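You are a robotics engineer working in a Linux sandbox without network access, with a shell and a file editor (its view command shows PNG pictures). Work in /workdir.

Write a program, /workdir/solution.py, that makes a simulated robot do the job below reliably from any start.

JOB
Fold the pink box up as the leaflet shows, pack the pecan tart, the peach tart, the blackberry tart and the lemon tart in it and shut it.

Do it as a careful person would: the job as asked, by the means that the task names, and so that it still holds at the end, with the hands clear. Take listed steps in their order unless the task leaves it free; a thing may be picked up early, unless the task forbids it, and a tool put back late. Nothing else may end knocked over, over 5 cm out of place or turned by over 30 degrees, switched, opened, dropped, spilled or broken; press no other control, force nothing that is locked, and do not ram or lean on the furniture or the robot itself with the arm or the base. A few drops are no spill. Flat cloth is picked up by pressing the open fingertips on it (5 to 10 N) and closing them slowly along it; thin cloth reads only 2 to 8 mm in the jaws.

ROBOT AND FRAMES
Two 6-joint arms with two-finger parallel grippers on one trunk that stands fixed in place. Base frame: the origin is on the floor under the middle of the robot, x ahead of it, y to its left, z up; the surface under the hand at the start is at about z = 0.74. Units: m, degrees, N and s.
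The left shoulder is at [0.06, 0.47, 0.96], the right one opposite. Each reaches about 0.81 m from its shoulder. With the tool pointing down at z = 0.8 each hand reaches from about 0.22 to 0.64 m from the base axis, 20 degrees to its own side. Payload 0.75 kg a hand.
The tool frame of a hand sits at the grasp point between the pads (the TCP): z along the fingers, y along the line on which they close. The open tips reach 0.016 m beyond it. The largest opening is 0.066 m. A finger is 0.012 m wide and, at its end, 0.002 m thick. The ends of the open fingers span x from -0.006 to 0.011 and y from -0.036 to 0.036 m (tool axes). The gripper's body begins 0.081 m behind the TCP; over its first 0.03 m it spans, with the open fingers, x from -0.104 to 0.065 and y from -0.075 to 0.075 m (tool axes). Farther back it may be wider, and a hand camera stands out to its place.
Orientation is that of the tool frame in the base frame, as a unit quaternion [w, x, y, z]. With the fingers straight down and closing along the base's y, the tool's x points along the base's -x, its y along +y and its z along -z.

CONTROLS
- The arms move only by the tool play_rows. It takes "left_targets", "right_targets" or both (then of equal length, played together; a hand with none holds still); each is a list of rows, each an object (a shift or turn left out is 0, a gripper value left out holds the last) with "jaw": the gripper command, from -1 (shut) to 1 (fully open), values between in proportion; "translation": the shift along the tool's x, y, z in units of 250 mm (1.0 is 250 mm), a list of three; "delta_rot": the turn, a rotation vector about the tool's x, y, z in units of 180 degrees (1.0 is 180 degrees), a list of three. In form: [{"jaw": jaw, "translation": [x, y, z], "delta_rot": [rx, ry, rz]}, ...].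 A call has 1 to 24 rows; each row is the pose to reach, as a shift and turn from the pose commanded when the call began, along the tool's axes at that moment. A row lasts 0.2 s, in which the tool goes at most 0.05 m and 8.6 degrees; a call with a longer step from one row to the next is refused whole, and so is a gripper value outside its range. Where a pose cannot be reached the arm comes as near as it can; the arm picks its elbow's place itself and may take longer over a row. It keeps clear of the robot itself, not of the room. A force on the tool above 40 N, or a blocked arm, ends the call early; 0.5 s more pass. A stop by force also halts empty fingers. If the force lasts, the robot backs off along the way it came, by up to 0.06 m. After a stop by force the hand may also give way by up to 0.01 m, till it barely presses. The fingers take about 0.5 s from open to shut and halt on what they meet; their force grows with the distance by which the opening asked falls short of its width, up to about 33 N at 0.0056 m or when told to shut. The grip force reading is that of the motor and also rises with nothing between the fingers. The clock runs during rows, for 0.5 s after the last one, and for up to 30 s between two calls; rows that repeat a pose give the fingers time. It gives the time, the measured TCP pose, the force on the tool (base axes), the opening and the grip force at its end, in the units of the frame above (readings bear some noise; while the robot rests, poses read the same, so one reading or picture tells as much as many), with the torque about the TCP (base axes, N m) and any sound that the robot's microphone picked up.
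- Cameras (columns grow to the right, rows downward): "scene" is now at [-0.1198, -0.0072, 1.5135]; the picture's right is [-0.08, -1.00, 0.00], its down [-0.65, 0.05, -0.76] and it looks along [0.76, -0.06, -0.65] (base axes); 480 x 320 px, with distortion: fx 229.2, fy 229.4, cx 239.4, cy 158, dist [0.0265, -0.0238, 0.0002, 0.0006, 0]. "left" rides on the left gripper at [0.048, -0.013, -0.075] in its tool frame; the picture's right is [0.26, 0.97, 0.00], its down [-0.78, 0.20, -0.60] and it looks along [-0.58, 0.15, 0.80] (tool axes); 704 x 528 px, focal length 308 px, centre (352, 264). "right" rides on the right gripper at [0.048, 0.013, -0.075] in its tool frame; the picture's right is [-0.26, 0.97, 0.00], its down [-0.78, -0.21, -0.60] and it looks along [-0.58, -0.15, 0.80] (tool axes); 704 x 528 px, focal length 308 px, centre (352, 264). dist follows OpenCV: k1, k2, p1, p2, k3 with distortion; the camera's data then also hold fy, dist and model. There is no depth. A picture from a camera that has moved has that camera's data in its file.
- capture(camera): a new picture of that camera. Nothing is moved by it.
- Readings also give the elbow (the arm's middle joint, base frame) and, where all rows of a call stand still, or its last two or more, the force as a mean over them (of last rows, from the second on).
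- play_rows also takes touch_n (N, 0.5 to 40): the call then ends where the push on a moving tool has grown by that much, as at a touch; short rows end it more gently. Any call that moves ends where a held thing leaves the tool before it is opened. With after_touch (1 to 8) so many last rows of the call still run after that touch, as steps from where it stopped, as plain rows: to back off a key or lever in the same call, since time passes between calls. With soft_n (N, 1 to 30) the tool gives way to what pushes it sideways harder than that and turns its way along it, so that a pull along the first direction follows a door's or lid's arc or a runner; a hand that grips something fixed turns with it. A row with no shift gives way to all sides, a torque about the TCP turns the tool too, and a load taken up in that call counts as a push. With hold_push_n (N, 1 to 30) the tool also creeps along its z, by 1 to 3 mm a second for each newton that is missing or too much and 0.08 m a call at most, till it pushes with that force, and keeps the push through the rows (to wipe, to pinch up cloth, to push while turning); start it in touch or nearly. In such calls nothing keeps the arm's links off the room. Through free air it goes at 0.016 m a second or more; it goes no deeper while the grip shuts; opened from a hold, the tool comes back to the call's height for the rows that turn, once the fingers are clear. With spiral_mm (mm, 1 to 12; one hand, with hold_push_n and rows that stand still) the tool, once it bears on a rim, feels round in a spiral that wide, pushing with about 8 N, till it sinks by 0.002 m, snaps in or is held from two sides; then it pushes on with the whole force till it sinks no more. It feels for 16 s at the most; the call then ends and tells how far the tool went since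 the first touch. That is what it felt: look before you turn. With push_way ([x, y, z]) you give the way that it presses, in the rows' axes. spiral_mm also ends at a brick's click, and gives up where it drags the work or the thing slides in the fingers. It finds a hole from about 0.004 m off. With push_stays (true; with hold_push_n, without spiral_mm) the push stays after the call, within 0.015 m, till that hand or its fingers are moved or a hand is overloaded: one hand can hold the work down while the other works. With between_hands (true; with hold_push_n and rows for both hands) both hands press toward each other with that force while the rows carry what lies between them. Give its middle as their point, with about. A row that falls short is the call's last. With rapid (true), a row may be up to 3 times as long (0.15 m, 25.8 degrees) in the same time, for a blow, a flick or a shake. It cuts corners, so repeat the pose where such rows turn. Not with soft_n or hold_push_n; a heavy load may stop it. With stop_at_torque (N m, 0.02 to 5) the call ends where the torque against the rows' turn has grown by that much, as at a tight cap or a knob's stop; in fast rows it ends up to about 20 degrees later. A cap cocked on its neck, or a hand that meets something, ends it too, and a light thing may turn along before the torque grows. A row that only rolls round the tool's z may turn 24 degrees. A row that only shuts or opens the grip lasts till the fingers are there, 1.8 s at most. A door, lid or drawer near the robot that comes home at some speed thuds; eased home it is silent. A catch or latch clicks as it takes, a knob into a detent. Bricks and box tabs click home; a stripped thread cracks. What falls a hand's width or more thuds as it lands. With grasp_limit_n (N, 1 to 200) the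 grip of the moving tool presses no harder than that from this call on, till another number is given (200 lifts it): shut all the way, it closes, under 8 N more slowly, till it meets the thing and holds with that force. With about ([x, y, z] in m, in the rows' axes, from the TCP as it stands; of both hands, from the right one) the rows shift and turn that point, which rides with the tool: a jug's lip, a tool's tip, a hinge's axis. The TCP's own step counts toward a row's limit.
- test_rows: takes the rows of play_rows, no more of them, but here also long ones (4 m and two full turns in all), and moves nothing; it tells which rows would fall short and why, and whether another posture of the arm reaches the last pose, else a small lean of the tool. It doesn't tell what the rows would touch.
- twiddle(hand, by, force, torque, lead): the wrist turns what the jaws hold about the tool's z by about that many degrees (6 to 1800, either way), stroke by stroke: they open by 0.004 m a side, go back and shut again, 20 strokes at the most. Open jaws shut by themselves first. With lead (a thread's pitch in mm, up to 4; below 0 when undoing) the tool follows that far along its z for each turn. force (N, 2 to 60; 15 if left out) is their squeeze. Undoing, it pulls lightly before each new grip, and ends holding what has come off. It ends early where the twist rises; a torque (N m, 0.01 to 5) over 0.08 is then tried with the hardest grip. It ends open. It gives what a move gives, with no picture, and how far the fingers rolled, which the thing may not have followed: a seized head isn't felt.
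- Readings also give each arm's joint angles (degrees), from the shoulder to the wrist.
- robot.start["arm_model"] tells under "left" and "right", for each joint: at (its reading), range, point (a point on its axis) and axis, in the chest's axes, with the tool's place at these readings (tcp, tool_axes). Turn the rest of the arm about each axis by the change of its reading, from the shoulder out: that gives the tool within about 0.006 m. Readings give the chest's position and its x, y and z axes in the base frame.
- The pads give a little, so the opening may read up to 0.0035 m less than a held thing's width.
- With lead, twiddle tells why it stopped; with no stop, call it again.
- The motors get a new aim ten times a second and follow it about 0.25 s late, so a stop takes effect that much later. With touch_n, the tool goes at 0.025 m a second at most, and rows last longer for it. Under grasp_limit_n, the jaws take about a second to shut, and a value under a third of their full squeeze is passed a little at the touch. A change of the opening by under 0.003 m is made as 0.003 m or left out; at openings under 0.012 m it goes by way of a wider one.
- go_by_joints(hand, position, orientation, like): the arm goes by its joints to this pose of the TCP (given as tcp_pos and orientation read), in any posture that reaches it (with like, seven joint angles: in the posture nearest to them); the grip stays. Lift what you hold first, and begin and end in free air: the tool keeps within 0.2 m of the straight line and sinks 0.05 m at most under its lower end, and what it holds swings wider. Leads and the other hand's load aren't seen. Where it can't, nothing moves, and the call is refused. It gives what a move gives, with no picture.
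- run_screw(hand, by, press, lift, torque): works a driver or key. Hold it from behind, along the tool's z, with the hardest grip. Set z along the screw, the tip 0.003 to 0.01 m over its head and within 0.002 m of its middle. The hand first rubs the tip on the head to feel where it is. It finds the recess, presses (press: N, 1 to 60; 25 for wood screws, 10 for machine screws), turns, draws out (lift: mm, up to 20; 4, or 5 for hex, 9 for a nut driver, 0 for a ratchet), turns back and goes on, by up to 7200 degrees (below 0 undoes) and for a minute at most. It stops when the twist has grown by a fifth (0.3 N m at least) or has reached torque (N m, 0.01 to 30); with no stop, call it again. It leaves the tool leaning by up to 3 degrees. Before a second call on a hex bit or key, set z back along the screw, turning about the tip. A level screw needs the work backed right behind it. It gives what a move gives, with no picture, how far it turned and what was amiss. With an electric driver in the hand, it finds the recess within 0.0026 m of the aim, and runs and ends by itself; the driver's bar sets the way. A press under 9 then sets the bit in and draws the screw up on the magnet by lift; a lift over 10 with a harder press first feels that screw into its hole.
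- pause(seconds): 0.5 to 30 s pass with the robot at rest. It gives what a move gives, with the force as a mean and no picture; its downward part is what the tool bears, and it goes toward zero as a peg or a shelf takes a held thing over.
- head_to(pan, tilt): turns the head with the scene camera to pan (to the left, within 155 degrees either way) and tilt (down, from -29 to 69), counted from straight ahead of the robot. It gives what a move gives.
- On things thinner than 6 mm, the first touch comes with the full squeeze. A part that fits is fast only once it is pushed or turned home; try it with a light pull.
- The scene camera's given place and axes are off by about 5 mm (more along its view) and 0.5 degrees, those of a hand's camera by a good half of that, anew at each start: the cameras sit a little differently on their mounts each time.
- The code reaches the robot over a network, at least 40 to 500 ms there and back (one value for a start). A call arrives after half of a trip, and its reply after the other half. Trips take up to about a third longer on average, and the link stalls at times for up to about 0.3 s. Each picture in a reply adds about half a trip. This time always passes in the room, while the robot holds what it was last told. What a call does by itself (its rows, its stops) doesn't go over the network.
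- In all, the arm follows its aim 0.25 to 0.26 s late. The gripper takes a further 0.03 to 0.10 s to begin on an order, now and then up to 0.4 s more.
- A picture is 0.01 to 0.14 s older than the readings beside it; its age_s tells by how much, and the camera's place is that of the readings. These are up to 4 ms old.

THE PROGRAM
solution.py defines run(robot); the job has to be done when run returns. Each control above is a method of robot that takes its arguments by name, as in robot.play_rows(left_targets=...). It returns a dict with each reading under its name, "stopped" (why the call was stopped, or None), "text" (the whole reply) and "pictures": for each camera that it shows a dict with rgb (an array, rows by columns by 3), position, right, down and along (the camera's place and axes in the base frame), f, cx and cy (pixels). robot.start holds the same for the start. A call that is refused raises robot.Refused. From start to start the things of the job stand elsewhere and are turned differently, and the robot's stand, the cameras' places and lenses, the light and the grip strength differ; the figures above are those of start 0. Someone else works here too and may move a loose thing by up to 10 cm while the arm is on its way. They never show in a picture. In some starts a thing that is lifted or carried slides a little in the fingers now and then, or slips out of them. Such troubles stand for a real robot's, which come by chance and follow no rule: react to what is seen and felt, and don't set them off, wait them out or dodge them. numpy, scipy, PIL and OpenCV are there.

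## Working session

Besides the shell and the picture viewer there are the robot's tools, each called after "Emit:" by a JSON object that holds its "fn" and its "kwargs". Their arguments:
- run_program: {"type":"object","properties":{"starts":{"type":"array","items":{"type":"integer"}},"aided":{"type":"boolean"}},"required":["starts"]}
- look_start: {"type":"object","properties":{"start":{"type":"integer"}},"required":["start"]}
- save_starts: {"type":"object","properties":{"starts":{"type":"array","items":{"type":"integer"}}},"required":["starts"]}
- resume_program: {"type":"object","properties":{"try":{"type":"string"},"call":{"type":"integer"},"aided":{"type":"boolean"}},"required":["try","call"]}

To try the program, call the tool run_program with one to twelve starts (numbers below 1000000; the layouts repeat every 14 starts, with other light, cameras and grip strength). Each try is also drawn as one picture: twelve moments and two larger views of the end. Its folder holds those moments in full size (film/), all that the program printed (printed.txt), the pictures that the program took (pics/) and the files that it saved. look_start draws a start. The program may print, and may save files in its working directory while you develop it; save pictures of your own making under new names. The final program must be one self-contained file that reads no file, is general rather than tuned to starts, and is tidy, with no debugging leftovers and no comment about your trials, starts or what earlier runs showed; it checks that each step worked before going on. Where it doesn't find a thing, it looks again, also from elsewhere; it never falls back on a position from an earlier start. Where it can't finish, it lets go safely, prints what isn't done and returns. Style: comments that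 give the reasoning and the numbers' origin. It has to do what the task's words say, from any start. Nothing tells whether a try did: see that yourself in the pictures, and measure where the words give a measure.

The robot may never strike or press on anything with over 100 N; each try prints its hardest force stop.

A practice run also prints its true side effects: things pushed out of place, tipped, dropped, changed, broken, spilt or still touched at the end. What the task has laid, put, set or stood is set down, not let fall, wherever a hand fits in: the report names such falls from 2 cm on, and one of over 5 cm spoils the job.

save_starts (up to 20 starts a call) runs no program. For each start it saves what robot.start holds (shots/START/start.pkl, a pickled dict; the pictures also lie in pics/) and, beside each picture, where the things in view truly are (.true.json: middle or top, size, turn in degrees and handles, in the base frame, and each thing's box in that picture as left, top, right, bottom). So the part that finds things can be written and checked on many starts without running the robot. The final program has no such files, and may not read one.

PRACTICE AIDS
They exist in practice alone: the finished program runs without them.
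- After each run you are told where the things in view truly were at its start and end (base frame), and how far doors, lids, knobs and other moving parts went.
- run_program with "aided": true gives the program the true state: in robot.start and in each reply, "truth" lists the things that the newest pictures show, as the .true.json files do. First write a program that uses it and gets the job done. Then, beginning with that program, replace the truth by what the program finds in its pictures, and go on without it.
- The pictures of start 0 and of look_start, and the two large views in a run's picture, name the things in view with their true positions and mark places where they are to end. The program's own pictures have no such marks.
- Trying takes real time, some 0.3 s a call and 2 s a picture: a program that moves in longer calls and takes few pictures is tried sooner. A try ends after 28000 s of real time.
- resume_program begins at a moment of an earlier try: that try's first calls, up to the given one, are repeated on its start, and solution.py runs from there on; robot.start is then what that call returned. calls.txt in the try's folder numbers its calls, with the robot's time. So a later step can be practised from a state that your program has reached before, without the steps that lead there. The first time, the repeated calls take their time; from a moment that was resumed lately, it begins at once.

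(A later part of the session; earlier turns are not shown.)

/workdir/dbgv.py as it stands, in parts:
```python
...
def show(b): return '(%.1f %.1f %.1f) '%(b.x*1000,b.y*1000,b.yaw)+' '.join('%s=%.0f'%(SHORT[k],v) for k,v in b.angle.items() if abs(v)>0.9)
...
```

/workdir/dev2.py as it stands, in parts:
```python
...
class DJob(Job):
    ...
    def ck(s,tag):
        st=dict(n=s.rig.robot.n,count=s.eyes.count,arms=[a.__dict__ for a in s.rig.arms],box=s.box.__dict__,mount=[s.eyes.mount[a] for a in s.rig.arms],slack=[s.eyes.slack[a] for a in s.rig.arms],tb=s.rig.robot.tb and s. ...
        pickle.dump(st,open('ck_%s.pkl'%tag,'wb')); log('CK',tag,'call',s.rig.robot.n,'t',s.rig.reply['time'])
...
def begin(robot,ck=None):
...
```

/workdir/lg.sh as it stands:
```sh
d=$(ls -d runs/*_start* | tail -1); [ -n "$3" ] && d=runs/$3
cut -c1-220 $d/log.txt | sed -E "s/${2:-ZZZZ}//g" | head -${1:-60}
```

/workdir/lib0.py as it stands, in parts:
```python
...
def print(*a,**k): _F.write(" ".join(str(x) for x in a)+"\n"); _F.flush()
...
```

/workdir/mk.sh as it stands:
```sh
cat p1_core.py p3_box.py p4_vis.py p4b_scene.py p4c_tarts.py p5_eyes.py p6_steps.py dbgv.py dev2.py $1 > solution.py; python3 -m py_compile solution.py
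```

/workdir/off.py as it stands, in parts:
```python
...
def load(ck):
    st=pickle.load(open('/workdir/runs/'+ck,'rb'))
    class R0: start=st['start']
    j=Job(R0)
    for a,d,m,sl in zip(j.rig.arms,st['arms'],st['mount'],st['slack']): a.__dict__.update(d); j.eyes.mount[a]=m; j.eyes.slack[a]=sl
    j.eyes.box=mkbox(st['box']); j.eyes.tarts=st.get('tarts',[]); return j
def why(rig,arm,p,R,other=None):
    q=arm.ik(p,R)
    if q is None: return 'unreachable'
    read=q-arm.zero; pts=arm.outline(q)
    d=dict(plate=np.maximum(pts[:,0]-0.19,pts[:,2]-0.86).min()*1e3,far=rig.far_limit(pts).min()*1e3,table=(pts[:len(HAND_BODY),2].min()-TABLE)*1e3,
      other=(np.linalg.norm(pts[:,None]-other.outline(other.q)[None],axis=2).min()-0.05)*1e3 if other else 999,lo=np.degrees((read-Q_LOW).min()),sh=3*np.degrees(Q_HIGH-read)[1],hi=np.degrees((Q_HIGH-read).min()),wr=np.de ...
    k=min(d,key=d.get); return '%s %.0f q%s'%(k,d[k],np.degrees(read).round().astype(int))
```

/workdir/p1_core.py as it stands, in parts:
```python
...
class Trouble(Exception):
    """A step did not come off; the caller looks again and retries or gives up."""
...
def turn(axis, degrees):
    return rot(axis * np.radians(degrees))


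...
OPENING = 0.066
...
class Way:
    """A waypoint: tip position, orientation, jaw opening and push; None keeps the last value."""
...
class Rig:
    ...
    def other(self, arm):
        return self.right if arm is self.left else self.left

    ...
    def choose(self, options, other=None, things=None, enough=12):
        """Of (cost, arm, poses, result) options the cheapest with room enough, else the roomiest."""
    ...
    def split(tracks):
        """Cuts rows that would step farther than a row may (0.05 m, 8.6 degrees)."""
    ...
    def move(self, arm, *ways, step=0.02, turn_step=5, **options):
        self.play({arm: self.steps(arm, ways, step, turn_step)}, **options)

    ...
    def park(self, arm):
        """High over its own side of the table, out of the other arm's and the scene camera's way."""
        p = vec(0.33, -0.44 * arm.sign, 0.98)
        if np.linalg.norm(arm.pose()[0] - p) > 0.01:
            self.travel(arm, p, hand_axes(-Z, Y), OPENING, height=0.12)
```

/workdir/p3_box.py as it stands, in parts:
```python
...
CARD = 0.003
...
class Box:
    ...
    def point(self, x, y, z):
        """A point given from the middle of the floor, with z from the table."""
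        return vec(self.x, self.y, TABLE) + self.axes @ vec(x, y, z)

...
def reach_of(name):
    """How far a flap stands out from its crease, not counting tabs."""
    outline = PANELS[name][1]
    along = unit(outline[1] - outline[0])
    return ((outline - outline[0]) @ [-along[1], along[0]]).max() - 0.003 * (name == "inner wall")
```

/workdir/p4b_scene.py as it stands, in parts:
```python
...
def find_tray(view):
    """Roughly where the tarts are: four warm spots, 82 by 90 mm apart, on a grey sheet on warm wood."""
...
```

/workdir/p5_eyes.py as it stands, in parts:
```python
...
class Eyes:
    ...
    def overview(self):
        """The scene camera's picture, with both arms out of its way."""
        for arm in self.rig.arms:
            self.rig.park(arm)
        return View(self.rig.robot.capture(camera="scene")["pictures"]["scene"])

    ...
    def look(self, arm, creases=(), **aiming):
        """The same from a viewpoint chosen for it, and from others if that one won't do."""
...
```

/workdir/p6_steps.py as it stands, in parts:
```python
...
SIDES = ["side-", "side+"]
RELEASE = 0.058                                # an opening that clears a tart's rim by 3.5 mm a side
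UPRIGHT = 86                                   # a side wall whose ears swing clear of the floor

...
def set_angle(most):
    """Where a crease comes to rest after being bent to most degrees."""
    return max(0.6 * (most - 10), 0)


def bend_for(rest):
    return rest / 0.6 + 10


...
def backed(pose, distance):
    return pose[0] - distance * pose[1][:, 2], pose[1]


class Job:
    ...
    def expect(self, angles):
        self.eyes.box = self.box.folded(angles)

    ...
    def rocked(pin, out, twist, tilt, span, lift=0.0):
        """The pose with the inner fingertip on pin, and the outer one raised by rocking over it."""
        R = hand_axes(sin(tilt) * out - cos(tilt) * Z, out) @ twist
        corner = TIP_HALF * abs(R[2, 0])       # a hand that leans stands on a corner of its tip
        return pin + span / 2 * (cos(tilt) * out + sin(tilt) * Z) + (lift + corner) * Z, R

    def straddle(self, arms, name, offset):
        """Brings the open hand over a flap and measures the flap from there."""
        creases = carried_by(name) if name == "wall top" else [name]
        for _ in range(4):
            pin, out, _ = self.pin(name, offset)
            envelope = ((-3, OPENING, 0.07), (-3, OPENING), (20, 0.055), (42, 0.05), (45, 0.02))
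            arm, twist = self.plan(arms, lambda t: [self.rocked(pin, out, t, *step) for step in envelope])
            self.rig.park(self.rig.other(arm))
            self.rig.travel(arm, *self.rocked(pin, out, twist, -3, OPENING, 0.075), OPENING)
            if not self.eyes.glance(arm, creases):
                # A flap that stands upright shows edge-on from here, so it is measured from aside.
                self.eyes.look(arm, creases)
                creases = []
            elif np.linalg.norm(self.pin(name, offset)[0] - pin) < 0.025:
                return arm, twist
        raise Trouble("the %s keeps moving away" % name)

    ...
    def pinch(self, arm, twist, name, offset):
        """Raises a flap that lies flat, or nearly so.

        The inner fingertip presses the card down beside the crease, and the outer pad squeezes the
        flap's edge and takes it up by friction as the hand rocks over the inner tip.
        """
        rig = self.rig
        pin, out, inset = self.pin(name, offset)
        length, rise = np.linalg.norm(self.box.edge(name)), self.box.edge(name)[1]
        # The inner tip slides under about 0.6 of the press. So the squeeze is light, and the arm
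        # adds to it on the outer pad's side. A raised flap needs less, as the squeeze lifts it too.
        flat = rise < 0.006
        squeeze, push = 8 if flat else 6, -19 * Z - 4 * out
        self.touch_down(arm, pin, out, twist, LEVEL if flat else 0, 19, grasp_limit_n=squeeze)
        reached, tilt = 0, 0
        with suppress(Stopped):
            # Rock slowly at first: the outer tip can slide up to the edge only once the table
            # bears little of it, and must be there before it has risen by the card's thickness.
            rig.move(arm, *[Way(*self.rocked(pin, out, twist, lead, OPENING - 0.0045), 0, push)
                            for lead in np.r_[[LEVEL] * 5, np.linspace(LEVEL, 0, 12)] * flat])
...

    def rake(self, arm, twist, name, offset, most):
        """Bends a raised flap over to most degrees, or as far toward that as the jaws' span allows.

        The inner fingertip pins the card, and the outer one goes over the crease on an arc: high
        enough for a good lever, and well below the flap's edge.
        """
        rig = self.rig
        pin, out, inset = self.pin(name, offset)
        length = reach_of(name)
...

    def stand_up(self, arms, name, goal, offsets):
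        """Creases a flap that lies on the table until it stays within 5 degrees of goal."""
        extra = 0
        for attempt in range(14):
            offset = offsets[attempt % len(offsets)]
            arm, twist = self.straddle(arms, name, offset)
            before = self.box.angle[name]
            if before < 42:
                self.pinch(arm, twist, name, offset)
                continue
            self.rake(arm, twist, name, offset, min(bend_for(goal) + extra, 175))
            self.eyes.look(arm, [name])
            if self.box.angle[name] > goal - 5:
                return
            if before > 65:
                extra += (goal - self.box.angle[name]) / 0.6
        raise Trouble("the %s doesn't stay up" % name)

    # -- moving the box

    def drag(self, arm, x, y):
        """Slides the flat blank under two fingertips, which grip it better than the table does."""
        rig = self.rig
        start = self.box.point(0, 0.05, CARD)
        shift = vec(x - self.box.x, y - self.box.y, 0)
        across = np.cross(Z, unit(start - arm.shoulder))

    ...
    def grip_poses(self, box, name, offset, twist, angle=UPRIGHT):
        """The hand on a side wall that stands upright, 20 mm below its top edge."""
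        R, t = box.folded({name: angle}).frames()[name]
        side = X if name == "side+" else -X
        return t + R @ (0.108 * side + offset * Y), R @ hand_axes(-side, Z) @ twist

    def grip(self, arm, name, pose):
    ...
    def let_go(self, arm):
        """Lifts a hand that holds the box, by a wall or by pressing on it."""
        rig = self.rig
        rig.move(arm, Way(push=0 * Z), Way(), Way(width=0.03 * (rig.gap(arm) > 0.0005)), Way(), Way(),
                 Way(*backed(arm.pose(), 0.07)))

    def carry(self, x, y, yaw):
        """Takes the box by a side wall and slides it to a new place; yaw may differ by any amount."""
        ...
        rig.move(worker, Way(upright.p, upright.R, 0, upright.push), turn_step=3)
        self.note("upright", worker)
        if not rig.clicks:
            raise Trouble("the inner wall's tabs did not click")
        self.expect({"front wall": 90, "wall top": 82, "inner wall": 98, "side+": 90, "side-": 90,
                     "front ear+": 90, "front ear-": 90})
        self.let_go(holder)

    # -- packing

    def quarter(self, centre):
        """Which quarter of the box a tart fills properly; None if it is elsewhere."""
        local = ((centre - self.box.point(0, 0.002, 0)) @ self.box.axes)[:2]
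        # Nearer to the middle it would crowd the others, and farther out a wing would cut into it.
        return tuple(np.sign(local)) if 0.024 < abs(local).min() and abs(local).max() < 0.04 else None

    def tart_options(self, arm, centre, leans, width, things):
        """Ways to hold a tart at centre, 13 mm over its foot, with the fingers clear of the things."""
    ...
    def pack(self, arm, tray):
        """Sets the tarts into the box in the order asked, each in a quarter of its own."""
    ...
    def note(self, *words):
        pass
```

```bash
cd /workdir && cat p4b_scene.py && grep -n "^def \|^class " p4_vis.py p4c_tarts.py dbgv.py
```

```text
# ---------------------------------------------------------------- the table from above

CELL = 0.004
GRID_CORNER, GRID_SHAPE = vec(-0.1, -0.8), (300, 400)
STENCIL = 100                                  # cells from a stencil's middle to its border
LEAFLET_HALF = 0.19                            # half the leaflet's width, as seen from above


def grid_cells():
    return np.indices(GRID_SHAPE).reshape(2, -1).T * CELL + GRID_CORNER


def from_above(view, layer, height):
    """A picture's layer laid out on a level plane over the table: rows along x, columns along y."""
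    cells = grid_cells()
    pixels, _ = view.project(np.c_[cells, np.full(len(cells), TABLE + height)])
    return view.sample(layer, pixels).reshape(GRID_SHAPE)


def stencil(shapes):
    """Paints (outline, value) pairs in their order; outlines are in m from the stencil's middle."""
    image = np.zeros((2 * STENCIL + 1,) * 2, "u1")
    for outline, value in shapes:
        cv2.fillPoly(image, [((outline[:, 1::-1] / CELL + STENCIL) * 16).astype("i4")], value, shift=4)
    return image


def rim(image, cells):
    """A band round all that is painted."""
    return (cv2.dilate(image, cv2.getStructuringElement(cv2.MORPH_ELLIPSE, (2 * cells + 1,) * 2)) > 0) & (image == 0)


def rectangle(x0, x1, y0, y1, yaw):
    return np.array([(x0, y0, 0), (x1, y0, 0), (x1, y1, 0), (x0, y1, 0)]) @ turn(Z, yaw).T


def best_match(image, pattern, yaws, low, high):
    """Where between low and high the image is highest in pattern(yaw)[0] against pattern(yaw)[1].

    Returns the contrast, in units of the scatter within both regions, and x, y and yaw.
    """
    cells = grid_cells()
    allowed = ((cells > low) & (cells < high)).all(1)
    best = (-np.inf,)
    for yaw in yaws:
        means, scatter = [], 0.05 ** 2
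        for region in pattern(yaw):
            kernel = region.astype("f4") / max(region.sum(), 1)
            means.append(cv2.filter2D(image, -1, kernel))
            scatter = scatter + cv2.filter2D(image ** 2, -1, kernel) - means[-1] ** 2
        score = np.where(allowed, ((means[0] - means[1]) / np.sqrt(scatter)).ravel(), -np.inf)
        best = max(best, (score.max(), *cells[score.argmax()], yaw))
    return best


def card_level(view):
    """Brightness in red and blue, in which card and paper outshine wood; shade counts as wood."""
    level = from_above(view, view.light, CARD)
    return np.maximum(level, np.percentile(level[110:170, 120:320], 35))


def find_box(view, box, yaws):
    """The box's place in the scene picture, with its creases as given."""
    def pattern(yaw):
        shapes = []
        for name, (R, t) in box.copy(yaw=yaw).frames().items():
            corners = np.c_[PANELS[name][1], np.zeros(len(PANELS[name][1]))] @ R.T + t
            cast = view.t + (corners - view.t) * (view.t[2] - TABLE - CARD) / (view.t[2] - corners[:, 2:])
            # Only faces that look upward are sure to be bright.
            shapes.append((corners[:, 2].mean(), cast - box.point(0, 0, 0), 2 if abs(R[2, 2]) > 0.8 else 1))
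        image = stencil(shape[1:] for shape in sorted(shapes, key=lambda shape: shape[0]))
        return image == 2, rim(image, 5)

    level = card_level(view)
    _, x, y, yaw = best_match(level, pattern, yaws, (0.2, -0.3), (0.65, 0.6))
    score, x, y, yaw = best_match(level, pattern, yaw + np.arange(-4, 4.1), (x - 0.03, y - 0.03), (x + 0.03, y + 0.03))
    return box.copy(x=x, y=y, yaw=wrap(yaw)), score


def find_leaflet(view, box):
    """The middle of the leaflet's foot, and the way it faces: a white sheet behind the flat blank."""
    def pattern(yaw):
        sheet = stencil([(rectangle(0, 0.2, -LEAFLET_HALF, LEAFLET_HALF, yaw), 1)])
        front = stencil([(rectangle(-0.03, 0.06, -0.25, 0.25, yaw), 1)]) > 0
        return front & (sheet > 0), front & rim(sheet, 6)

    level = card_level(view)
    blank = stencil([(np.c_[outline, np.zeros(len(outline))] @ box.axes.T, 1) for _, outline in PANELS.values()])
    rows, columns = np.nonzero(cv2.dilate(blank, np.ones((5, 5), "u1")))
    row, column = np.round((vec(box.x, box.y) - GRID_CORNER) / CELL).astype(int) - STENCIL
    level[rows + row, columns + column] = level.min()
    score, x, y, yaw = best_match(level, pattern, range(-30, 31, 3), (0.45, -0.3), (0.85, 0.5))
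    return vec(x, y, TABLE), turn(Z, yaw), score


def find_tray(view):
    """Roughly where the tarts are: four warm spots, 82 by 90 mm apart, on a grey sheet on warm wood."""
    def places(yaw):
        return rectangle(-0.041, 0.041, -0.045, 0.045, yaw)

    def pattern(yaw):
        image = stencil([(rectangle(-0.085, 0.085, -0.095, 0.095, yaw), 1)]
                        + [(place + radius * CIRCLE, value) for radius, value in ((0.036, 2), (0.024, 3))
                           for place in places(yaw)])
        return (image == 3) | rim(image, 3), image == 1

    warmth = np.log((view.smooth[..., 0] + 12) / (view.smooth[..., 2] + 12))
    score, x, y, yaw = best_match(from_above(view, warmth, 0.015), pattern, range(0, 180, 6), (0.25, -0.6), (0.8, 0.1))
    return places(yaw) + vec(x, y, TABLE), score


CIRCLE = np.array([turn(Z, angle) @ X for angle in range(0, 360, 10)])
p4_vis.py:10:class View:
p4_vis.py:59:def _edge_samples():
p4_vis.py:83:def panel_frames(box):
p4_vis.py:88:def hidden(points, eye, Rs, ts, own=-1):
p4_vis.py:104:class Outline:
p4_vis.py:166:def support(views, box, panels=None, reach=2.0):
p4_vis.py:172:def borne_out(views, box, panels, least):
p4_vis.py:177:def changed(box, changes):
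p4_vis.py:183:def linearise(outlines, box, doubt):
p4_vis.py:196:def refine(views, box, doubt, reaches=(12, 8, 5, 3, 2, 2), panels=None):
p4_vis.py:225:def promise(view, box, doubt):
p4_vis.py:234:def carried_by(name):
p4_vis.py:239:def merit(views, box, panels=None, reach=2.0):
p4_vis.py:245:def scan(views, box, name):
p4_vis.py:256:def measure(views, box, creases):
p4_vis.py:282:def tip_corners(view, hand):
p4c_tarts.py:10:def kind_of_tart(red, green, blue):
p4c_tarts.py:17:def find_tarts(view, box, middle, reach):
dbgv.py:6:def truth_box(T,old=None):
dbgv.py:14:def show(b): return '(%.1f %.1f %.1f) '%(b.x*1000,b.y*1000,b.yaw)+' '.join('%s=%.0f'%(SHORT[k],v) for k,v in b.angle.items() if abs(v)>0.9)
dbgv.py:15:def draw(view,box,path=None,scale=1):
dbgv.py:20:def mkbox(d):
```

```bash
cd /workdir && for r in 052 054 056 060; do echo "== $r"; sed -n '/^def main/,$p' runs/${r}_start8/solution.py; done; grep -v "^LOOK" runs/057_start8/log.txt | sed -E 's/ (S[-+]|FE[-+]|FW|BE[-+])=[0-9]+//g' | head -20; sed -n 225,281p p4_vis.py
```

```text
== 052
def main(robot):
    j,_=begin(robot,'044_start8/ck_fe.pkl'); rig,eyes=j.rig,j.eyes; L,R=rig.arms
    j.let_go(L); rig.park(R); j.roll_front(R,L); j.ck('fw')
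    for n in ('back ear+','back ear-'): j.turn_in_ear(L,n,88)
    j.let_go(R); j.note('free',R); j.ck('be')
== 054
def main(robot):
    j,_=begin(robot,'052_start8/ck_be.pkl'); rig,eyes=j.rig,j.eyes; L,R=rig.arms
    rig.park(R)
    j.stand_up([L],'wing+',90,[0.0,0.015,-0.015]); j.ck('w1')
    j.stand_up([L],'wing-',90,[0.0,0.015,-0.015]); j.ck('w2')
    j.stand_up([L],'flap',65,[0.0,0.015,-0.015]); j.ck('fl')
== 056
def main(robot):
    j,done=begin(robot,'054_start8/ck_fl.pkl'); rig,eyes=j.rig,j.eyes; L,R=rig.arms
    j.stand_up([L],'flap',92,[0.0]); j.stand_up([L],'wing+',92,[0.0]); j.stand_up([L],'wing-',92,[0.0])
    j.carry(0.43,0.04,0); eyes.look(L,['wing+','wing-','flap']); j.ck('ready')
    box=j.box; back=box.axes@Y; across=box.axes@X
    rig.park(L)
    j.hold_side(R,'side-',-Y,90)
    rig.move(R,Way(push=0*Z)); p0,R0=R.pose(); pivot=box.point(0,-0.083,0); T=turn(across,8)
    rig.move(R,Way(pivot+T@(p0-pivot),T@R0),Way(),turn_step=2); j.note('tilted',R); j.scene('tilt')
    def tip(Rm,bw,lid):
        F,t=box.folded({'back wall':bw,'lid':lid}).frames()['lid']; end=t+F@vec(0,0.2855,-CARD/2)
        if bw>65: return against(end-0.019*F[:,1],-F[:,2],Rm)
        n=unit(np.cross(Rm[:,2],across)); n*=np.sign(n[2])
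        return end+0.018*Rm[:,2]-0.0095*n
    stages=[(b,0) for b in (5,10,20,30,40,50,60,70,80,90)]+[(90,a) for a in (10,20,30,40,50,60,70,80,90)]
    opts=[]
    for lean,roll in product((42,38,34),(0,90,180,270)):
        Rm=leaning(back,lean,roll); poses=[(tip(Rm,*s),Rm) for s in stages]
        opts.append((42-lean,L,poses,Rm))
    Rm=rig.choose(opts)
    first=tip(Rm,5,0); rig.travel(L,first+0.03*back+0.03*Z,Rm,0)
    rig.move(L,Way(first+0.025*back),Way(first,push=-1*back),Way(),step=0.005); j.note('under',L)
    rig.move(R,Way(p0,R0),Way(push=-10*Z),turn_step=2); j.note('down',L)
    for grp in (stages[1:4],stages[4:8],stages[8:11],stages[11:13],stages[13:14],stages[14:15]):
        rig.move(L,*[Way(tip(Rm,*s)) for s in grp],step=0.008); j.note(str(grp[-1]),L)
    j.scene('e40'); j.let_go(R); j.note('R off',L); j.ck('e40')
    rig.move(L,*[Way(tip(Rm,90,a)) for a in (60,70)],step=0.006); j.note('70',L)
    opts=[]
    for lean,roll in product((45,40,35),(0,90,180,270)):
        Rg=leaning(-back,lean,roll); poses=[(against(box.point(0,y,z),-back,Rg),Rg) for y,z in ((-0.11,0.09),(-0.067,0.074))]
        opts.append((45-lean,R,poses,poses))
    g=rig.choose(opts,L.outline(L.q))
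    rig.travel(R,*g[0],0); rig.move(R,Way(*g[1]),Way(),step=0.006); j.note('guide',R); j.scene('guide')
    rig.move(L,*[Way(tip(Rm,90,a)) for a in (75,80)],Way(),step=0.004); j.note('80',L)
    rig.move(R,Way(*g[0])); j.note('guide off',L)
    rig.move(L,*[Way(tip(Rm,90,a)) for a in (85,90)],Way(push=-5*Z-back),Way(),Way(),step=0.004); j.note('shut',L); j.scene('shut'); j.ck('shut')
    rig.move(L,Way(push=0*Z),Way(tip(Rm,90,90)+0.01*Z),Way()); j.note('lift10',L)
    rig.move(L,Way(tip(Rm,90,90)+0.12*Z),Way()); j.note('lift',L); rig.park(L); rig.park(R); j.note('end'); j.scene('end')
== 060
def main(robot):
    j,done=begin(robot,'057_start8/ck_tipped.pkl'); rig,eyes=j.rig,j.eyes; L,R=rig.arms
    spots,score=find_tray(eyes.overview())
    j.carry(0.42,-0.04,0); j.ck('S3')
    j.pack(R,spots.mean(0)); j.ck('packed'); rig.park(R); j.scene('end')
lean 15 0.0
#486 grip L e[ 0.1  0.1 -1.7] F[ 3 -6  6] w2.0 (430.0 38.0 0.0) WT=80 IW=99 W-=92
#487 tip 20 L e[-2.2  0.1 -1.3] F[ 6 -8  0] w2.0 (428.0 44.0 0.0) WT=80 IW=99 BW=16 W-=92 TILT19 z0.77
#488 tip 40 L e[-3.8  0.9 -2.1] F[ 4 -6  0] w2.0 (427.0 58.0 -1.0) WT=80 IW=99 BW=36 W-=92 TILT38 z0.793
#489 tip 60 L e[-3.5  0.6 -2. ] F[ 4 -3 -1] w2.0 (427.0 79.0 -2.0) WT=80 IW=99 BW=57 W-=92 TILT57 z0.81
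#490 tip 70 L e[-3.3 -0.1 -1.3] F[ 0 -1  9] w2.0 (428.0 91.0 -2.0) WT=80 IW=99 BW=67 W-=92 TILT67 z0.817
#493 tip 40 L e[-2.9  1.8 -3.9] F[-5  5  4] w2.0 (428.0 59.0 -1.0) WT=80 IW=99 BW=37 W-=92 TILT37 z0.79
#494 tip 20 L e[-1.7  3.3 -4.4] F[-5  6  2] w2.0 (429.0 48.0 0.0) WT=80 IW=99 BW=26 W-=92 TILT17 z0.766
#495 tip 0 L e[-0.9  1.5 -1.3] F[-7 12  5] w2.0 (430.0 41.0 1.0) WT=80 IW=99 BW=26 W-=92
#498 after  (430.0 40.0 1.0) WT=80 BW=25 W+=91 W-=92 FL=88
CK tipped call 498 t 1057.1
#500 end  (430.0 40.0 1.0) BW=25 W+=91 W-=92 FL=88
def promise(view, box, doubt):
    """How much a picture from this view would tell about the unknowns (log of the gain)."""
    outline = Outline(view, box)
    outline.target = outline.pixels
    _, J = linearise([outline], box, doubt)
    A = J.T @ (J * outline.weight[:, None]) / 3 + np.eye(J.shape[1])
    return -0.5 * np.log(np.diag(np.linalg.inv(A))[:len(doubt)]).sum()


def carried_by(name):
    """A panel and all that hang on it."""
    return [name] + [c for child in CREASES if PANELS[child][0] == name for c in carried_by(child)]


def merit(views, box, panels=None, reach=2.0):
    """Edges found count for a guess, and edges missed count half as much against it."""
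    found, due = support(views, box, panels, reach)
    return found - 0.35 * due


def scan(views, box, name):
    """The crease's angles that the edges bear out best."""
    angles = np.arange(-15, 170, 3.0)
    score = np.array([merit(views, box.folded({name: a}), carried_by(name), 5.0) for a in angles])
    peaks = [k for k in np.argsort(-score) if score[k] >= score[max(k - 2, 0):k + 3].max()]
    return angles[peaks[:2]]


POSE_DOUBT = {"x": 0.01, "y": 0.01, "yaw": 3.0}


def measure(views, box, creases):
    """Fits the box's place and the named creases, which may be far from what was expected."""
    loose = [panel for name in creases for panel in carried_by(name)]
    # Any flap that stands up may have been nudged by a few degrees.
    raised = {name: 4.0 for name in CREASES if box.middle(name)[2] > TABLE + CARD}
    doubt = {**POSE_DOUBT, **raised, **dict.fromkeys(creases, 10.0)}
    fits = [refine(views, box, doubt, (25, 16, 10, 6, 4, 3, 2, 2))]
    placed, shifted, _ = refine(views, box, POSE_DOUBT, (35, 25, 16, 10, 6, 4),
                                [panel for panel in PANELS if panel not in loose])
    fits.append(refine(views, placed, doubt, (8, 5, 3, 2, 2)))
    for name in creases:
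        best = max(fits, key=lambda fit: merit(fit[1], fit[0]))[0]
        start = placed.folded(best.angle)
        fits += [refine(views, start.folded({name: angle}), doubt, (8, 5, 3, 2, 2))
                 for angle in scan(shifted, start, name)]
    return max(fits, key=lambda fit: merit(fit[1], fit[0]))


# ---------------------------------------------------------------- calibration

# Outline points of the two open fingertips in the left camera's picture, and the tips' corners.
TIP_PIXELS = {-1: [(190, 173.5), (249.2, 170.2), (248.4, 199.6), (198.3, 289.5)],
              1: [(500, 245.3), (452.2, 219.1), (439.8, 242.7), (448.5, 289.5)]}
TIP_CORNERS = np.array([TIP + (x * 0.00515, side * OPENING / 2, 0) for side in (-1, 1) for x in (1, -1)])
```

```bash
cd /workdir && python3 - <<'E'
s=open('p6_steps.py').read()
s=s.replace('''    # -- packing
''','''    def tip_back(self, arm, most):
        """Creases the back wall by rocking the whole box over it, while the lid stays on the table."""
        rig, box = self.rig, self.box
        pivot, back = box.point(0, 0.0815, CARD / 2), box.axes @ Y
        turns = [turn(box.axes @ X, -angle) for angle in np.linspace(0, most, 9)]
        options = []
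        for name, flip, lean, offset in product(SIDES, (0, 180), range(-40, 41, 5), (-0.02, 0, 0.02)):
            p, R = self.grip_poses(box, name, offset, turn(Z, flip) @ turn(Y, lean), 90)
            poses = [(pivot + T @ (p - pivot), T @ R) for T in turns]
            # The hand starts out leaning to the front, with its smaller camera toward the lid.
            if R[:, 0] @ back > 0:
                cost = 0.3 * abs(np.degrees(np.arcsin(R[:, 2] @ back)) - 35) + 100 * abs(offset)
                options.append((cost, arm, [backed(poses[0], 0.06), *poses], (name, poses)))
        name, poses = rig.choose(options)
        rig.park(rig.other(arm))
        self.grip(arm, name, poses[0])
        rig.move(arm, *[Way(*pose, push=-4 * Z) for pose in poses[1:]], *[Way()] * 10, turn_step=3)
        self.note("tipped", arm)
        rig.move(arm, *[Way(*pose) for pose in poses[::-1]], turn_step=3)
        self.let_go(arm)
        # The lid's weight takes the back wall some 8 degrees below its set.
        self.expect({"back wall": set_angle(most) - 8})
        self.eyes.look(arm, ["back wall", "lid"])

    # -- packing
''')
open('p6_steps.py','w').write(s)
E
cat > e1.py <<'E'
def main(robot):
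    j,done=begin(robot,'054_start8/ck_fl.pkl'); rig,eyes=j.rig,j.eyes; L,R=rig.arms
    j.note('begin')
    j.stand_up([L],'wing+',92,[0.0]); j.stand_up([L],'wing-',92,[0.0])
    j.carry(0.43,0.04,0); j.ck('ready')
    j.tip_back(L,70); j.ck('tipped')
    spots,score=find_tray(eyes.overview())
    j.carry(0.42,-0.04,0); j.ck('S3')
    j.pack(R,spots.mean(0)); j.ck('packed')
E
sh mk.sh e1.py
```

```text
(no output)
```

Emit:
{"fn": "resume_program", "kwargs": {"try": "054_start8", "call": 436, "aided": true}}

```text
start 8: the program ran to its end; ended at 914 s after 0 calls; force stops 0; side effects: none; picture: runs/064_start8/film.png
truly, at the start (base frame, m): pink box middle [0.445, 0.049, 0.741], turned 1.0 degrees; pecan tart middle [0.453, -0.267, 0.755], turned -179.0 degrees; pink box inside top [0.445, 0.051, 0.743], turned 1.0 degrees; peach tart middle [0.371, -0.269, 0.755], turned -142.0 degrees; blackberry tart middle [0.455, -0.357, 0.755], turned -105.0 degrees; lemon tart middle [0.373, -0.359, 0.755], turned -68.0 degrees; small baking sheet middle [0.413, -0.313, 0.744], turned -179.0 degrees; pink box left side middle [0.343, 0.048, 0.741], turned to -0.0 degrees (shut 90.0, open 0.0); pink box left front ear middle [0.344, -0.059, 0.741], turned to -0.0 degrees (shut 90.0, open 0.0); pink box left back ear middle [0.342, 0.155, 0.741], turned to 0.0 degrees (shut 90.0, open 0.0); pink box front wall middle [0.446, -0.058, 0.741], turned to -0.0 degrees (shut 90.0, open 0.0); pink box wall top middle [0.446, -0.087, 0.741], turned to -0.0 degrees (shut 90.0, open 0.0); pink box inner wall middle [0.446, -0.115, 0.741], turned to 0.0 degrees (shut 90.0, open 0.0); pink box back wall middle [0.444, 0.157, 0.741], turned to -0.0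 degrees (shut 90.0, open 0.0); pink box left lid wing middle [0.351, 0.261, 0.741], turned to 0.0 degrees (shut 90.0, open 0.0); pink box right side middle [0.547, 0.05, 0.741], turned to -0.0 degrees (shut 90.0, open 0.0)
truly, at the end (base frame, m): pink box middle [0.414, 0.0, 0.742], turned 5.0 degrees; pecan tart middle [0.453, -0.267, 0.755], turned -179.0 degrees; pink box inside top [0.413, 0.002, 0.743], turned 5.0 degrees; peach tart middle [0.371, -0.269, 0.755], turned -142.0 degrees; blackberry tart middle [0.455, -0.357, 0.755], turned -105.0 degrees; lemon tart middle [0.373, -0.359, 0.755], turned -68.0 degrees; pink box lid flap middle [0.388, 0.294, 0.76], turned to 63.0 degrees (shut 90.0, open 0.0); pink box left lid wing middle [0.322, 0.205, 0.761], turned to 86.4 degrees (shut 90.0, open 0.0); pink box lid middle [0.395, 0.208, 0.741], turned to 0.0 degrees (shut 90.0, open 0.0); pink box right lid wing middle [0.474, 0.219, 0.76], turned to 68.6 degrees (shut 90.0, open 0.0); pink box back wall middle [0.404, 0.107, 0.742], turned to -0.0 degrees (shut 90.0, open 0.0); pink box left back ear middle [0.359, 0.078, 0.766], turned to 81.1 degrees (shut 90.0, open 0.0); pink box right back ear middle [0.455, 0.085, 0.768], turned to 84.5 degrees (shut 90.0, open 0.0); pink box left side middle [0.338, -0.007, 0.767], turned to 91.4 degrees (shut 90.0, open 0.0); pink box right side middle [0.49, 0.007, 0.767], turned to 88.7 degrees (shut 90.0, open 0.0); small baking sheet middle [0.413, -0.313, 0.744], turned -179.0 degrees
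truly, parts that move: pink box left side turns from 90 (shut) to 0 (open) degrees: -0 at the start, -0 to 91.4 on the way, 91.4 at the end; pink box left front ear turns from 90 (shut) to 0 (open) degrees: -0 at the start, -0 to -0 on the way, -0 at the end; pink box left back ear turns from 90 (shut) to 0 (open) degrees: 0 at the start, 0 to 81.1 on the way, 81.1 at the end; pink box front wall turns from 90 (shut) to 0 (open) degrees: -0 at the start, -0 to -0 on the way, -0 at the end; pink box wall top turns from 90 (shut) to 0 (open) degrees: -0 at the start, -0 to -0 on the way, -0 at the end; pink box inner wall turns from 90 (shut) to 0 (open) degrees: 0 at the start, 0 to 0 on the way, 0 at the end; pink box back wall turns from 90 (shut) to 0 (open) degrees: -0 at the start, -0 to -0 on the way, -0 at the end; pink box left lid wing turns from 90 (shut) to 0 (open) degrees: 0 at the start, 0 to 86.4 on the way, 86.4 at the end
```

```bash
cd /workdir && sh lg.sh 60 ' (S[-+]|FE[-+]|FW|BE[-+])=[0-9]+' | grep -v "^TARTS\|^LOOK" | cut -c1-170
```

```text
#436 begin  (414.0 0.0 5.0) WT=80 IW=99 W-=86
 run
    try: main(robot)
         ~~~~^^^^^^^
  File "solution.py", line 1779, in main
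    j.stand_up([L],'wing+',92,[0.0]); j.stand_up([L],'wing-',92,[0.0])
    ~~~~~~~~~~^^^^^^^^^^^^^^^^^^^^^^
  File "solution.py", line 1371, in stand_up
    arm, twist = self.straddle(arms, name, offset)
                 ~~~~~~~~~~~~~^^^^^^^^^^^^^^^^^^^^
  File "solution.py", line 1275, in straddle
    arm, twist = self.plan(arms, lambda t: [self.rocked(pin, out, t, *step) for step in envelope])
                 ~~~~~~~~~^^^^^^^^^^^^^^^^^^^^^^^^^^^^^^^^^^^^^^^^^^^^^^^^^^^^^^^^^^^^^^^^^^^^^^^^
  File "solution.py", line 1252, in plan
    return self.rig.choose(options, other and other.outline(other.q))
           ~~~~~~~~~~~~~~~^^^^^^^^^^^^^^^^^^^^^^^^^^^^^^^^^^^^^^^^^^^
  File "solution.py", line 283, in choose
    raise Trouble("no way to reach the work")
<run_path>.Trouble: no way to reach the work
```

```bash
cd /workdir && cat off.py; wc -l solution.py p*.py
```

```text
import pickle
exec(''.join(open('/workdir/'+f).read() for f in('p1_core.py','p3_box.py','p4_vis.py','p4b_scene.py','p4c_tarts.py','p5_eyes.py','p6_steps.py','dbgv.py')))
def load(ck):
    st=pickle.load(open('/workdir/runs/'+ck,'rb'))
    class R0: start=st['start']
    j=Job(R0)
    for a,d,m,sl in zip(j.rig.arms,st['arms'],st['mount'],st['slack']): a.__dict__.update(d); j.eyes.mount[a]=m; j.eyes.slack[a]=sl
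    j.eyes.box=mkbox(st['box']); j.eyes.tarts=st.get('tarts',[]); return j
def why(rig,arm,p,R,other=None):
    q=arm.ik(p,R)
    if q is None: return 'unreachable'
    read=q-arm.zero; pts=arm.outline(q)
    d=dict(plate=np.maximum(pts[:,0]-0.19,pts[:,2]-0.86).min()*1e3,far=rig.far_limit(pts).min()*1e3,table=(pts[:len(HAND_BODY),2].min()-TABLE)*1e3,
      other=(np.linalg.norm(pts[:,None]-other.outline(other.q)[None],axis=2).min()-0.05)*1e3 if other else 999,lo=np.degrees((read-Q_LOW).min()),sh=3*np.degrees(Q_HIGH-read)[1],hi=np.degrees((Q_HIGH-read).min()),wr=np.degrees(read[4]-.2),el=np.degrees(read[2]-.45))
    k=min(d,key=d.get); return '%s %.0f q%s'%(k,d[k],np.degrees(read).round().astype(int))
  1784 solution.py
   408 p1_core.py
    96 p3_box.py
   307 p4_vis.py
   114 p4b_scene.py
    61 p4c_tarts.py
   194 p5_eyes.py
   505 p6_steps.py
    18 pl.py
  3487 total
```

```bash
cd /workdir && sed -i "s/    k=min(d,key=d.get)/    d['things']=hand_room(rig.things(),p,R)*1e3\n    k=min(d,key=d.get)/" off.py && cat > t10.py <<'E'
from off import *
j=load('054_start8/ck_fl.pkl'); L,R=j.rig.arms; print(show(j.box))
for name in ('wing+','wing-'):
  pin,out,_=j.pin(name,0)
  for flip in (0,180):
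    for lean in (-30,-20,-10,0,10,20,30):
        t=turn(Z,flip)@turn(Y,lean)
        print(name,flip,lean,[why(j.rig,L,*j.rocked(pin,out,t,*s)).split(' q')[0] for s in ((-3, OPENING, 0.07), (-3, OPENING), (20, 0.055), (42, 0.05), (45, 0.02))])
E
python3 t10.py
```

```text
(413.2 3.8 5.0) S+=90 S-=92 FE+=89 FE-=90 BE+=86 BE-=83 FW=90 WT=82 IW=98 W+=69 W-=86 FL=63
wing+ 0 -30 ['wr 35', 'things 16', 'wr 6', 'hi -2', 'hi -8']
wing+ 0 -20 ['wr 37', 'things 25', 'wr -4', 'things -3', 'things -8']
wing+ 0 -10 ['hi 41', 'hi 33', 'wr 4', 'things -3', 'things -6']
wing+ 0 0 ['hi 38', 'hi 30', 'wr 17', 'things -0', 'things -2']
wing+ 0 10 ['hi 33', 'hi 26', 'wr 30', 'things -3', 'things -6']
wing+ 0 20 ['hi 28', 'things 17', 'things 27', 'things -3', 'things -9']
wing+ 0 30 ['hi 22', 'things -2', 'things 8', 'things -2', 'things -11']
wing+ 180 -30 ['hi 23', 'hi 16', 'hi 13', 'things -2', 'things -11']
wing+ 180 -20 ['hi 29', 'hi 22', 'hi 14', 'things -3', 'things -9']
wing+ 180 -10 ['hi 34', 'hi 27', 'hi 16', 'things -3', 'things -6']
wing+ 180 0 ['hi 38', 'hi 30', 'wr 16', 'things -0', 'things -2']
wing+ 180 10 ['hi 41', 'wr 33', 'wr 3', 'things -3', 'things -6']
wing+ 180 20 ['wr 37', 'wr 28', 'wr -4', 'things -3', 'things -8']
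wing+ 180 30 ['wr 35', 'things 27', 'wr 6', 'things -2', 'things -6']
wing- 0 -30 ['hi 24', 'hi 21', 'hi 23', 'things 9', 'things -11']
wing- 0 -20 ['hi 27', 'hi 24', 'hi 28', 'things 8', 'things -12']
wing- 0 -10 ['hi 32', 'hi 29', 'hi 32', 'things 8', 'things -11']
wing- 0 0 ['wr 34', 'wr 22', 'hi 35', 'things 7', 'things -9']
wing- 0 10 ['wr 24', 'wr 12', 'things 36', 'things 8', 'things -13']
wing- 0 20 ['wr 17', 'wr 7', 'things 25', 'things 8', 'things -12']
wing- 0 30 ['wr 16', 'wr 12', 'things 14', 'things -0', 'things -7']
wing- 180 -30 ['wr 16', 'wr 11', 'things 13', 'things 4', 'things -10']
wing- 180 -20 ['wr 17', 'wr 7', 'things 19', 'things 8', 'things -12']
wing- 180 -10 ['wr 24', 'wr 12', 'things 27', 'things 8', 'things -11']
wing- 180 0 ['wr 34', 'wr 22', 'hi 35', 'things 7', 'things -9']
wing- 180 10 ['wr 45', 'wr 34', 'hi 31', 'things 8', 'things -13']
wing- 180 20 ['hi 43', 'things 17', 'hi 27', 'things 8', 'things -12']
wing- 180 30 ['hi 37', 'things -2', 'things 9', 'things 9', 'things -10']
```

```bash
cd /workdir && python3 - <<'E'
s=open('p6_steps.py').read()
s=s.replace('''    def straddle(self, arms, name, offset):
        """Brings the open hand over a flap and measures the flap from there."""''','''    def straddle(self, arms, name, offset, tilt):
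        """Brings the open hand over a flap, with room to rock by tilt, and measures the flap from there."""''')
s=s.replace("envelope = ((-3, OPENING, 0.07), (-3, OPENING), (20, 0.055), (42, 0.05), (45, 0.02))","envelope = ((-3, OPENING, 0.07), (-3, OPENING), (tilt / 2, 0.055), (tilt, 0.05), (tilt, 0.035))")
a=s.index("    def stand_up("); b=s.index("    # -- moving the box")
s=s[:a]+'''    def prise(self, arms, name):
        """Creases a flap that lies on the table until it stays up far enough to be raked."""
        for offset in (0, 0.015, -0.015) * 4:
            if self.box.angle[name] < RAISED + 5:
                arm, twist = self.straddle(arms, name, offset, 42)
            if self.box.angle[name] > RAISED:
                return
            self.pinch(arm, twist, name, offset)
            self.expect({name: min(self.box.angle[name], RAISED)})
        raise Trouble("the %s doesn't come up" % name)

    def stand_up(self, arms, name, goal):
        """Bends a raised flap over until it stays within 5 degrees of goal."""
        extra = 0
        for _ in range(5):
            # Tilted further, the gripper's rail would meet the opposite side wall or wing.
            limit = 28 if name in SIDES else 32
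            arm, twist = self.straddle(arms, name, 0, limit)
            before = self.box.angle[name]
            self.rake(arm, twist, name, min(bend_for(goal) + extra, 175), limit)
            self.eyes.look(arm, [name])
            if self.box.angle[name] > goal - 5:
                return
            if before > goal - 25:
                extra += (goal - self.box.angle[name]) / 0.6
        raise Trouble("the %s doesn't stay up" % name)

'''+s[b:]
s=s.replace("    def rake(self, arm, twist, name, offset, most):","    def rake(self, arm, twist, name, most, limit):")
s=s.replace('''        pin, out, inset = self.pin(name, offset)
        length = reach_of(name)
        # Tilted further, the gripper's rail would meet the opposite side wall or wing.
        limit = 28 if "side" in name else 32
''','''        pin, out, inset = self.pin(name, 0)
        length = reach_of(name)
''')
s=s.replace('UPRIGHT = 86 ','RAISED = 40                                    # from here on a pad slides on a flap\'s edge\nUPRIGHT = 86 ')
open('p6_steps.py','w').write(s)
E
sed -i "s/j.stand_up(\[L\],'wing+',92,\[0.0\]); j.stand_up(\[L\],'wing-',92,\[0.0\])/j.stand_up([L],'wing+',92); j.stand_up([L],'wing-',92)/" e1.py; sh mk.sh e1.py
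```

```text
(no output)
```

Emit:
{"fn": "resume_program", "kwargs": {"try": "054_start8", "call": 436, "aided": true}}

```text
start 8: the program ran to its end; ended at 1178 s after 131 calls; force stops 0; side effects: none; picture: runs/065_start8/film.png
truly, at the start (base frame, m): pink box middle [0.445, 0.049, 0.741], turned 1.0 degrees; pecan tart middle [0.453, -0.267, 0.755], turned -179.0 degrees; pink box inside top [0.445, 0.051, 0.743], turned 1.0 degrees; peach tart middle [0.371, -0.269, 0.755], turned -142.0 degrees; blackberry tart middle [0.455, -0.357, 0.755], turned -105.0 degrees; lemon tart middle [0.373, -0.359, 0.755], turned -68.0 degrees; small baking sheet middle [0.413, -0.313, 0.744], turned -179.0 degrees; pink box left side middle [0.343, 0.048, 0.741], turned to -0.0 degrees (shut 90.0, open 0.0); pink box left front ear middle [0.344, -0.059, 0.741], turned to -0.0 degrees (shut 90.0, open 0.0); pink box left back ear middle [0.342, 0.155, 0.741], turned to 0.0 degrees (shut 90.0, open 0.0); pink box front wall middle [0.446, -0.058, 0.741], turned to -0.0 degrees (shut 90.0, open 0.0); pink box wall top middle [0.446, -0.087, 0.741], turned to -0.0 degrees (shut 90.0, open 0.0); pink box inner wall middle [0.446, -0.115, 0.741], turned to 0.0 degrees (shut 90.0, open 0.0); pink box back wall middle [0.444, 0.157, 0.741], turned to -0.0 degrees (shut 90.0, open 0.0); pink box left lid wing middle [0.351, 0.261, 0.741], turned to 0.0 degrees (shut 90.0, open 0.0); pink box right side middle [0.547, 0.05, 0.741], turned to -0.0 degrees (shut 90.0, open 0.0)
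truly, at the end (base frame, m): pink box middle [0.42, -0.042, 0.741], turned 1.0 degrees; pecan tart middle [0.387, -0.008, 0.754], turned 117.0 degrees; pink box inside top [0.42, -0.04, 0.743], turned 1.0 degrees; peach tart middle [0.449, -0.012, 0.754], turned 40.0 degrees; blackberry tart middle [0.389, -0.073, 0.754], turned -75.0 degrees; lemon tart middle [0.451, -0.07, 0.754], turned 54.0 degrees; pink box wall top middle [0.421, -0.12, 0.793], turned to 79.7 degrees (shut 90.0, open 0.0); pink box inner wall middle [0.42, -0.116, 0.769], turned to 99.4 degrees (shut 90.0, open 0.0); pink box front wall middle [0.421, -0.123, 0.767], turned to 89.5 degrees (shut 90.0, open 0.0); pink box right side middle [0.497, -0.041, 0.767], turned to 88.7 degrees (shut 90.0, open 0.0); pink box left side middle [0.343, -0.043, 0.767], turned to 89.1 degrees (shut 90.0, open 0.0); pink box right back ear middle [0.467, 0.04, 0.768], turned to 84.5 degrees (shut 90.0, open 0.0); pink box left back ear middle [0.37, 0.04, 0.767], turned to 82.0 degrees (shut 90.0, open 0.0); pink box back wall middle [0.418, 0.063, 0.752], turned to 23.9 degrees (shut 90.0, open 0.0); pink box right lid wing middle [0.488, 0.153, 0.811], turned to 92.0 degrees (shut 90.0, open 0.0); pink box lid middle [0.417, 0.157, 0.792], turned to -0.9 degrees (shut 90.0, open 0.0)
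truly, parts that move: pink box left side turns from 90 (shut) to 0 (open) degrees: -0 at the start, -0 to 91.4 on the way, 89.1 at the end; pink box left front ear turns from 90 (shut) to 0 (open) degrees: -0 at the start, -0 to 89.6 on the way, 89.6 at the end; pink box left back ear turns from 90 (shut) to 0 (open) degrees: 0 at the start, 0 to 87.8 on the way, 82 at the end; pink box front wall turns from 90 (shut) to 0 (open) degrees: -0 at the start, -0 to 89.5 on the way, 89.5 at the end; pink box wall top turns from 90 (shut) to 0 (open) degrees: -0 at the start, -0 to 79.7 on the way, 79.7 at the end; pink box inner wall turns from 90 (shut) to 0 (open) degrees: 0 at the start, 0 to 99.4 on the way, 99.4 at the end; pink box back wall turns from 90 (shut) to 0 (open) degrees: -0 at the start, -0.3 to 67.8 on the way, 23.9 at the end; pink box left lid wing turns from 90 (shut) to 0 (open) degrees: 0 at the start, 0 to 156.4 on the way, 91.8 at the end
```

```bash
cd /workdir && sh lg.sh 80 ' (S[-+]|FE[-+]|FW|BE[-+]|WT|IW)=[0-9]+' | grep -v "^TARTS\|^LOOK" | cut -c1-150
```

```text
#436 begin  (414.0 0.0 5.0) W-=86
#442 most 163 inset 46 L e[2.  2.3 0.3] F[0 3 6] w20.3 (413.0 0.0 5.0) W+=158 W-=86 FL=63
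#458 most 163 inset 46 L e[-3.6  0.3  0.5] F[ 0 -2 12] w21.8 (411.0 0.0 5.0) W+=92 W-=156 FL=63
#469 grip L e[ 0.1 -0.3 -0.5] F[-6  8  3] w2.0 (415.0 0.0 5.0) W-=92 TILT3 z0.746
#470 carried L e[-1.2 -1.4 -0.3] F[  6 -11  -3] w2.0 (428.0 36.0 0.0) W-=92 TILT4 z0.747
CK ready call 473 t 1001.2
#477 grip L e[-0.3  0.1  0.5] F[-1  2  0] w2.0 (427.0 36.0 0.0)
#479 tipped L e[-3.2  1.1  0.5] F[ 0 -1  9] w2.0 (425.0 88.0 -2.0) BW=68 W-=92 TILT68 z0.817
CK tipped call 484 t 1029.9
#489 grip L e[0.6 0.2 0.8] F[ 1 -3  6] w2.0 (428.0 37.0 1.0) BW=24 W+=92 W-=92 TILT2 z0.745
#490 carried L e[1.  0.4 1. ] F[-7 12  2] w2.0 (420.0 -42.0 0.0) BW=24 W+=92 W-=92 TILT3 z0.745
CK S3 call 493 t 1049.5
#507 took R e[-2.4  0.7 -1.6] F[-2 -1  3] w43.7 (420.0 -42.0 1.0) BW=24 FL=63
#509 over R e[-1.1  1.2 -0.1] F[ -8 -10   0] w43.7 (420.0 -42.0 1.0) BW=24 W-=92
#513 put R e[-1.2  3.2  2.1] F[0 1 3] w43.3 (420.0 -42.0 1.0) BW=24 W-=92
#525 took R e[-1.5  0.5 -2.3] F[2 0 2] w41.3 (420.0 -42.0 1.0) BW=24 FL=63
#528 over R e[0.1 0.2 0. ] F[ -8 -12   0] w41.3 (420.0 -42.0 1.0) BW=24 W+=92
#530 put R e[-1.4 -1.  -1.4] F[-6 -8  4] w41.3 (420.0 -42.0 1.0) BW=24 W+=92
#542 took R e[-0.8 -0.8 -1.7] F[0 0 5] w40.6 (420.0 -42.0 1.0) W+=92 W-=92 FL=63
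#544 over R e[-2.2  0.7 -1.5] F[-8 -8  1] w41.0 (420.0 -42.0 1.0) BW=24 W-=92
#548 put R e[-1.3 -2.  -0.4] F[-5 -6  5] w41.0 (420.0 -42.0 1.0) BW=24 W-=92
#559 took R e[-2.5 -2.3 -1.9] F[-2 -1  1] w42.1 (420.0 -42.0 1.0) W+=92 W-=92 FL=63
#561 over R e[ 1.5  1.1 -0. ] F[ -9 -10  -1] w40.6 (420.0 -42.0 1.0) BW=24 W+=92
#563 put R e[1.1 0.8 0.4] F[-1 -2  4] w40.6 (420.0 -42.0 1.0) BW=24 W+=92
CK packed call 567 t 1177.2
```

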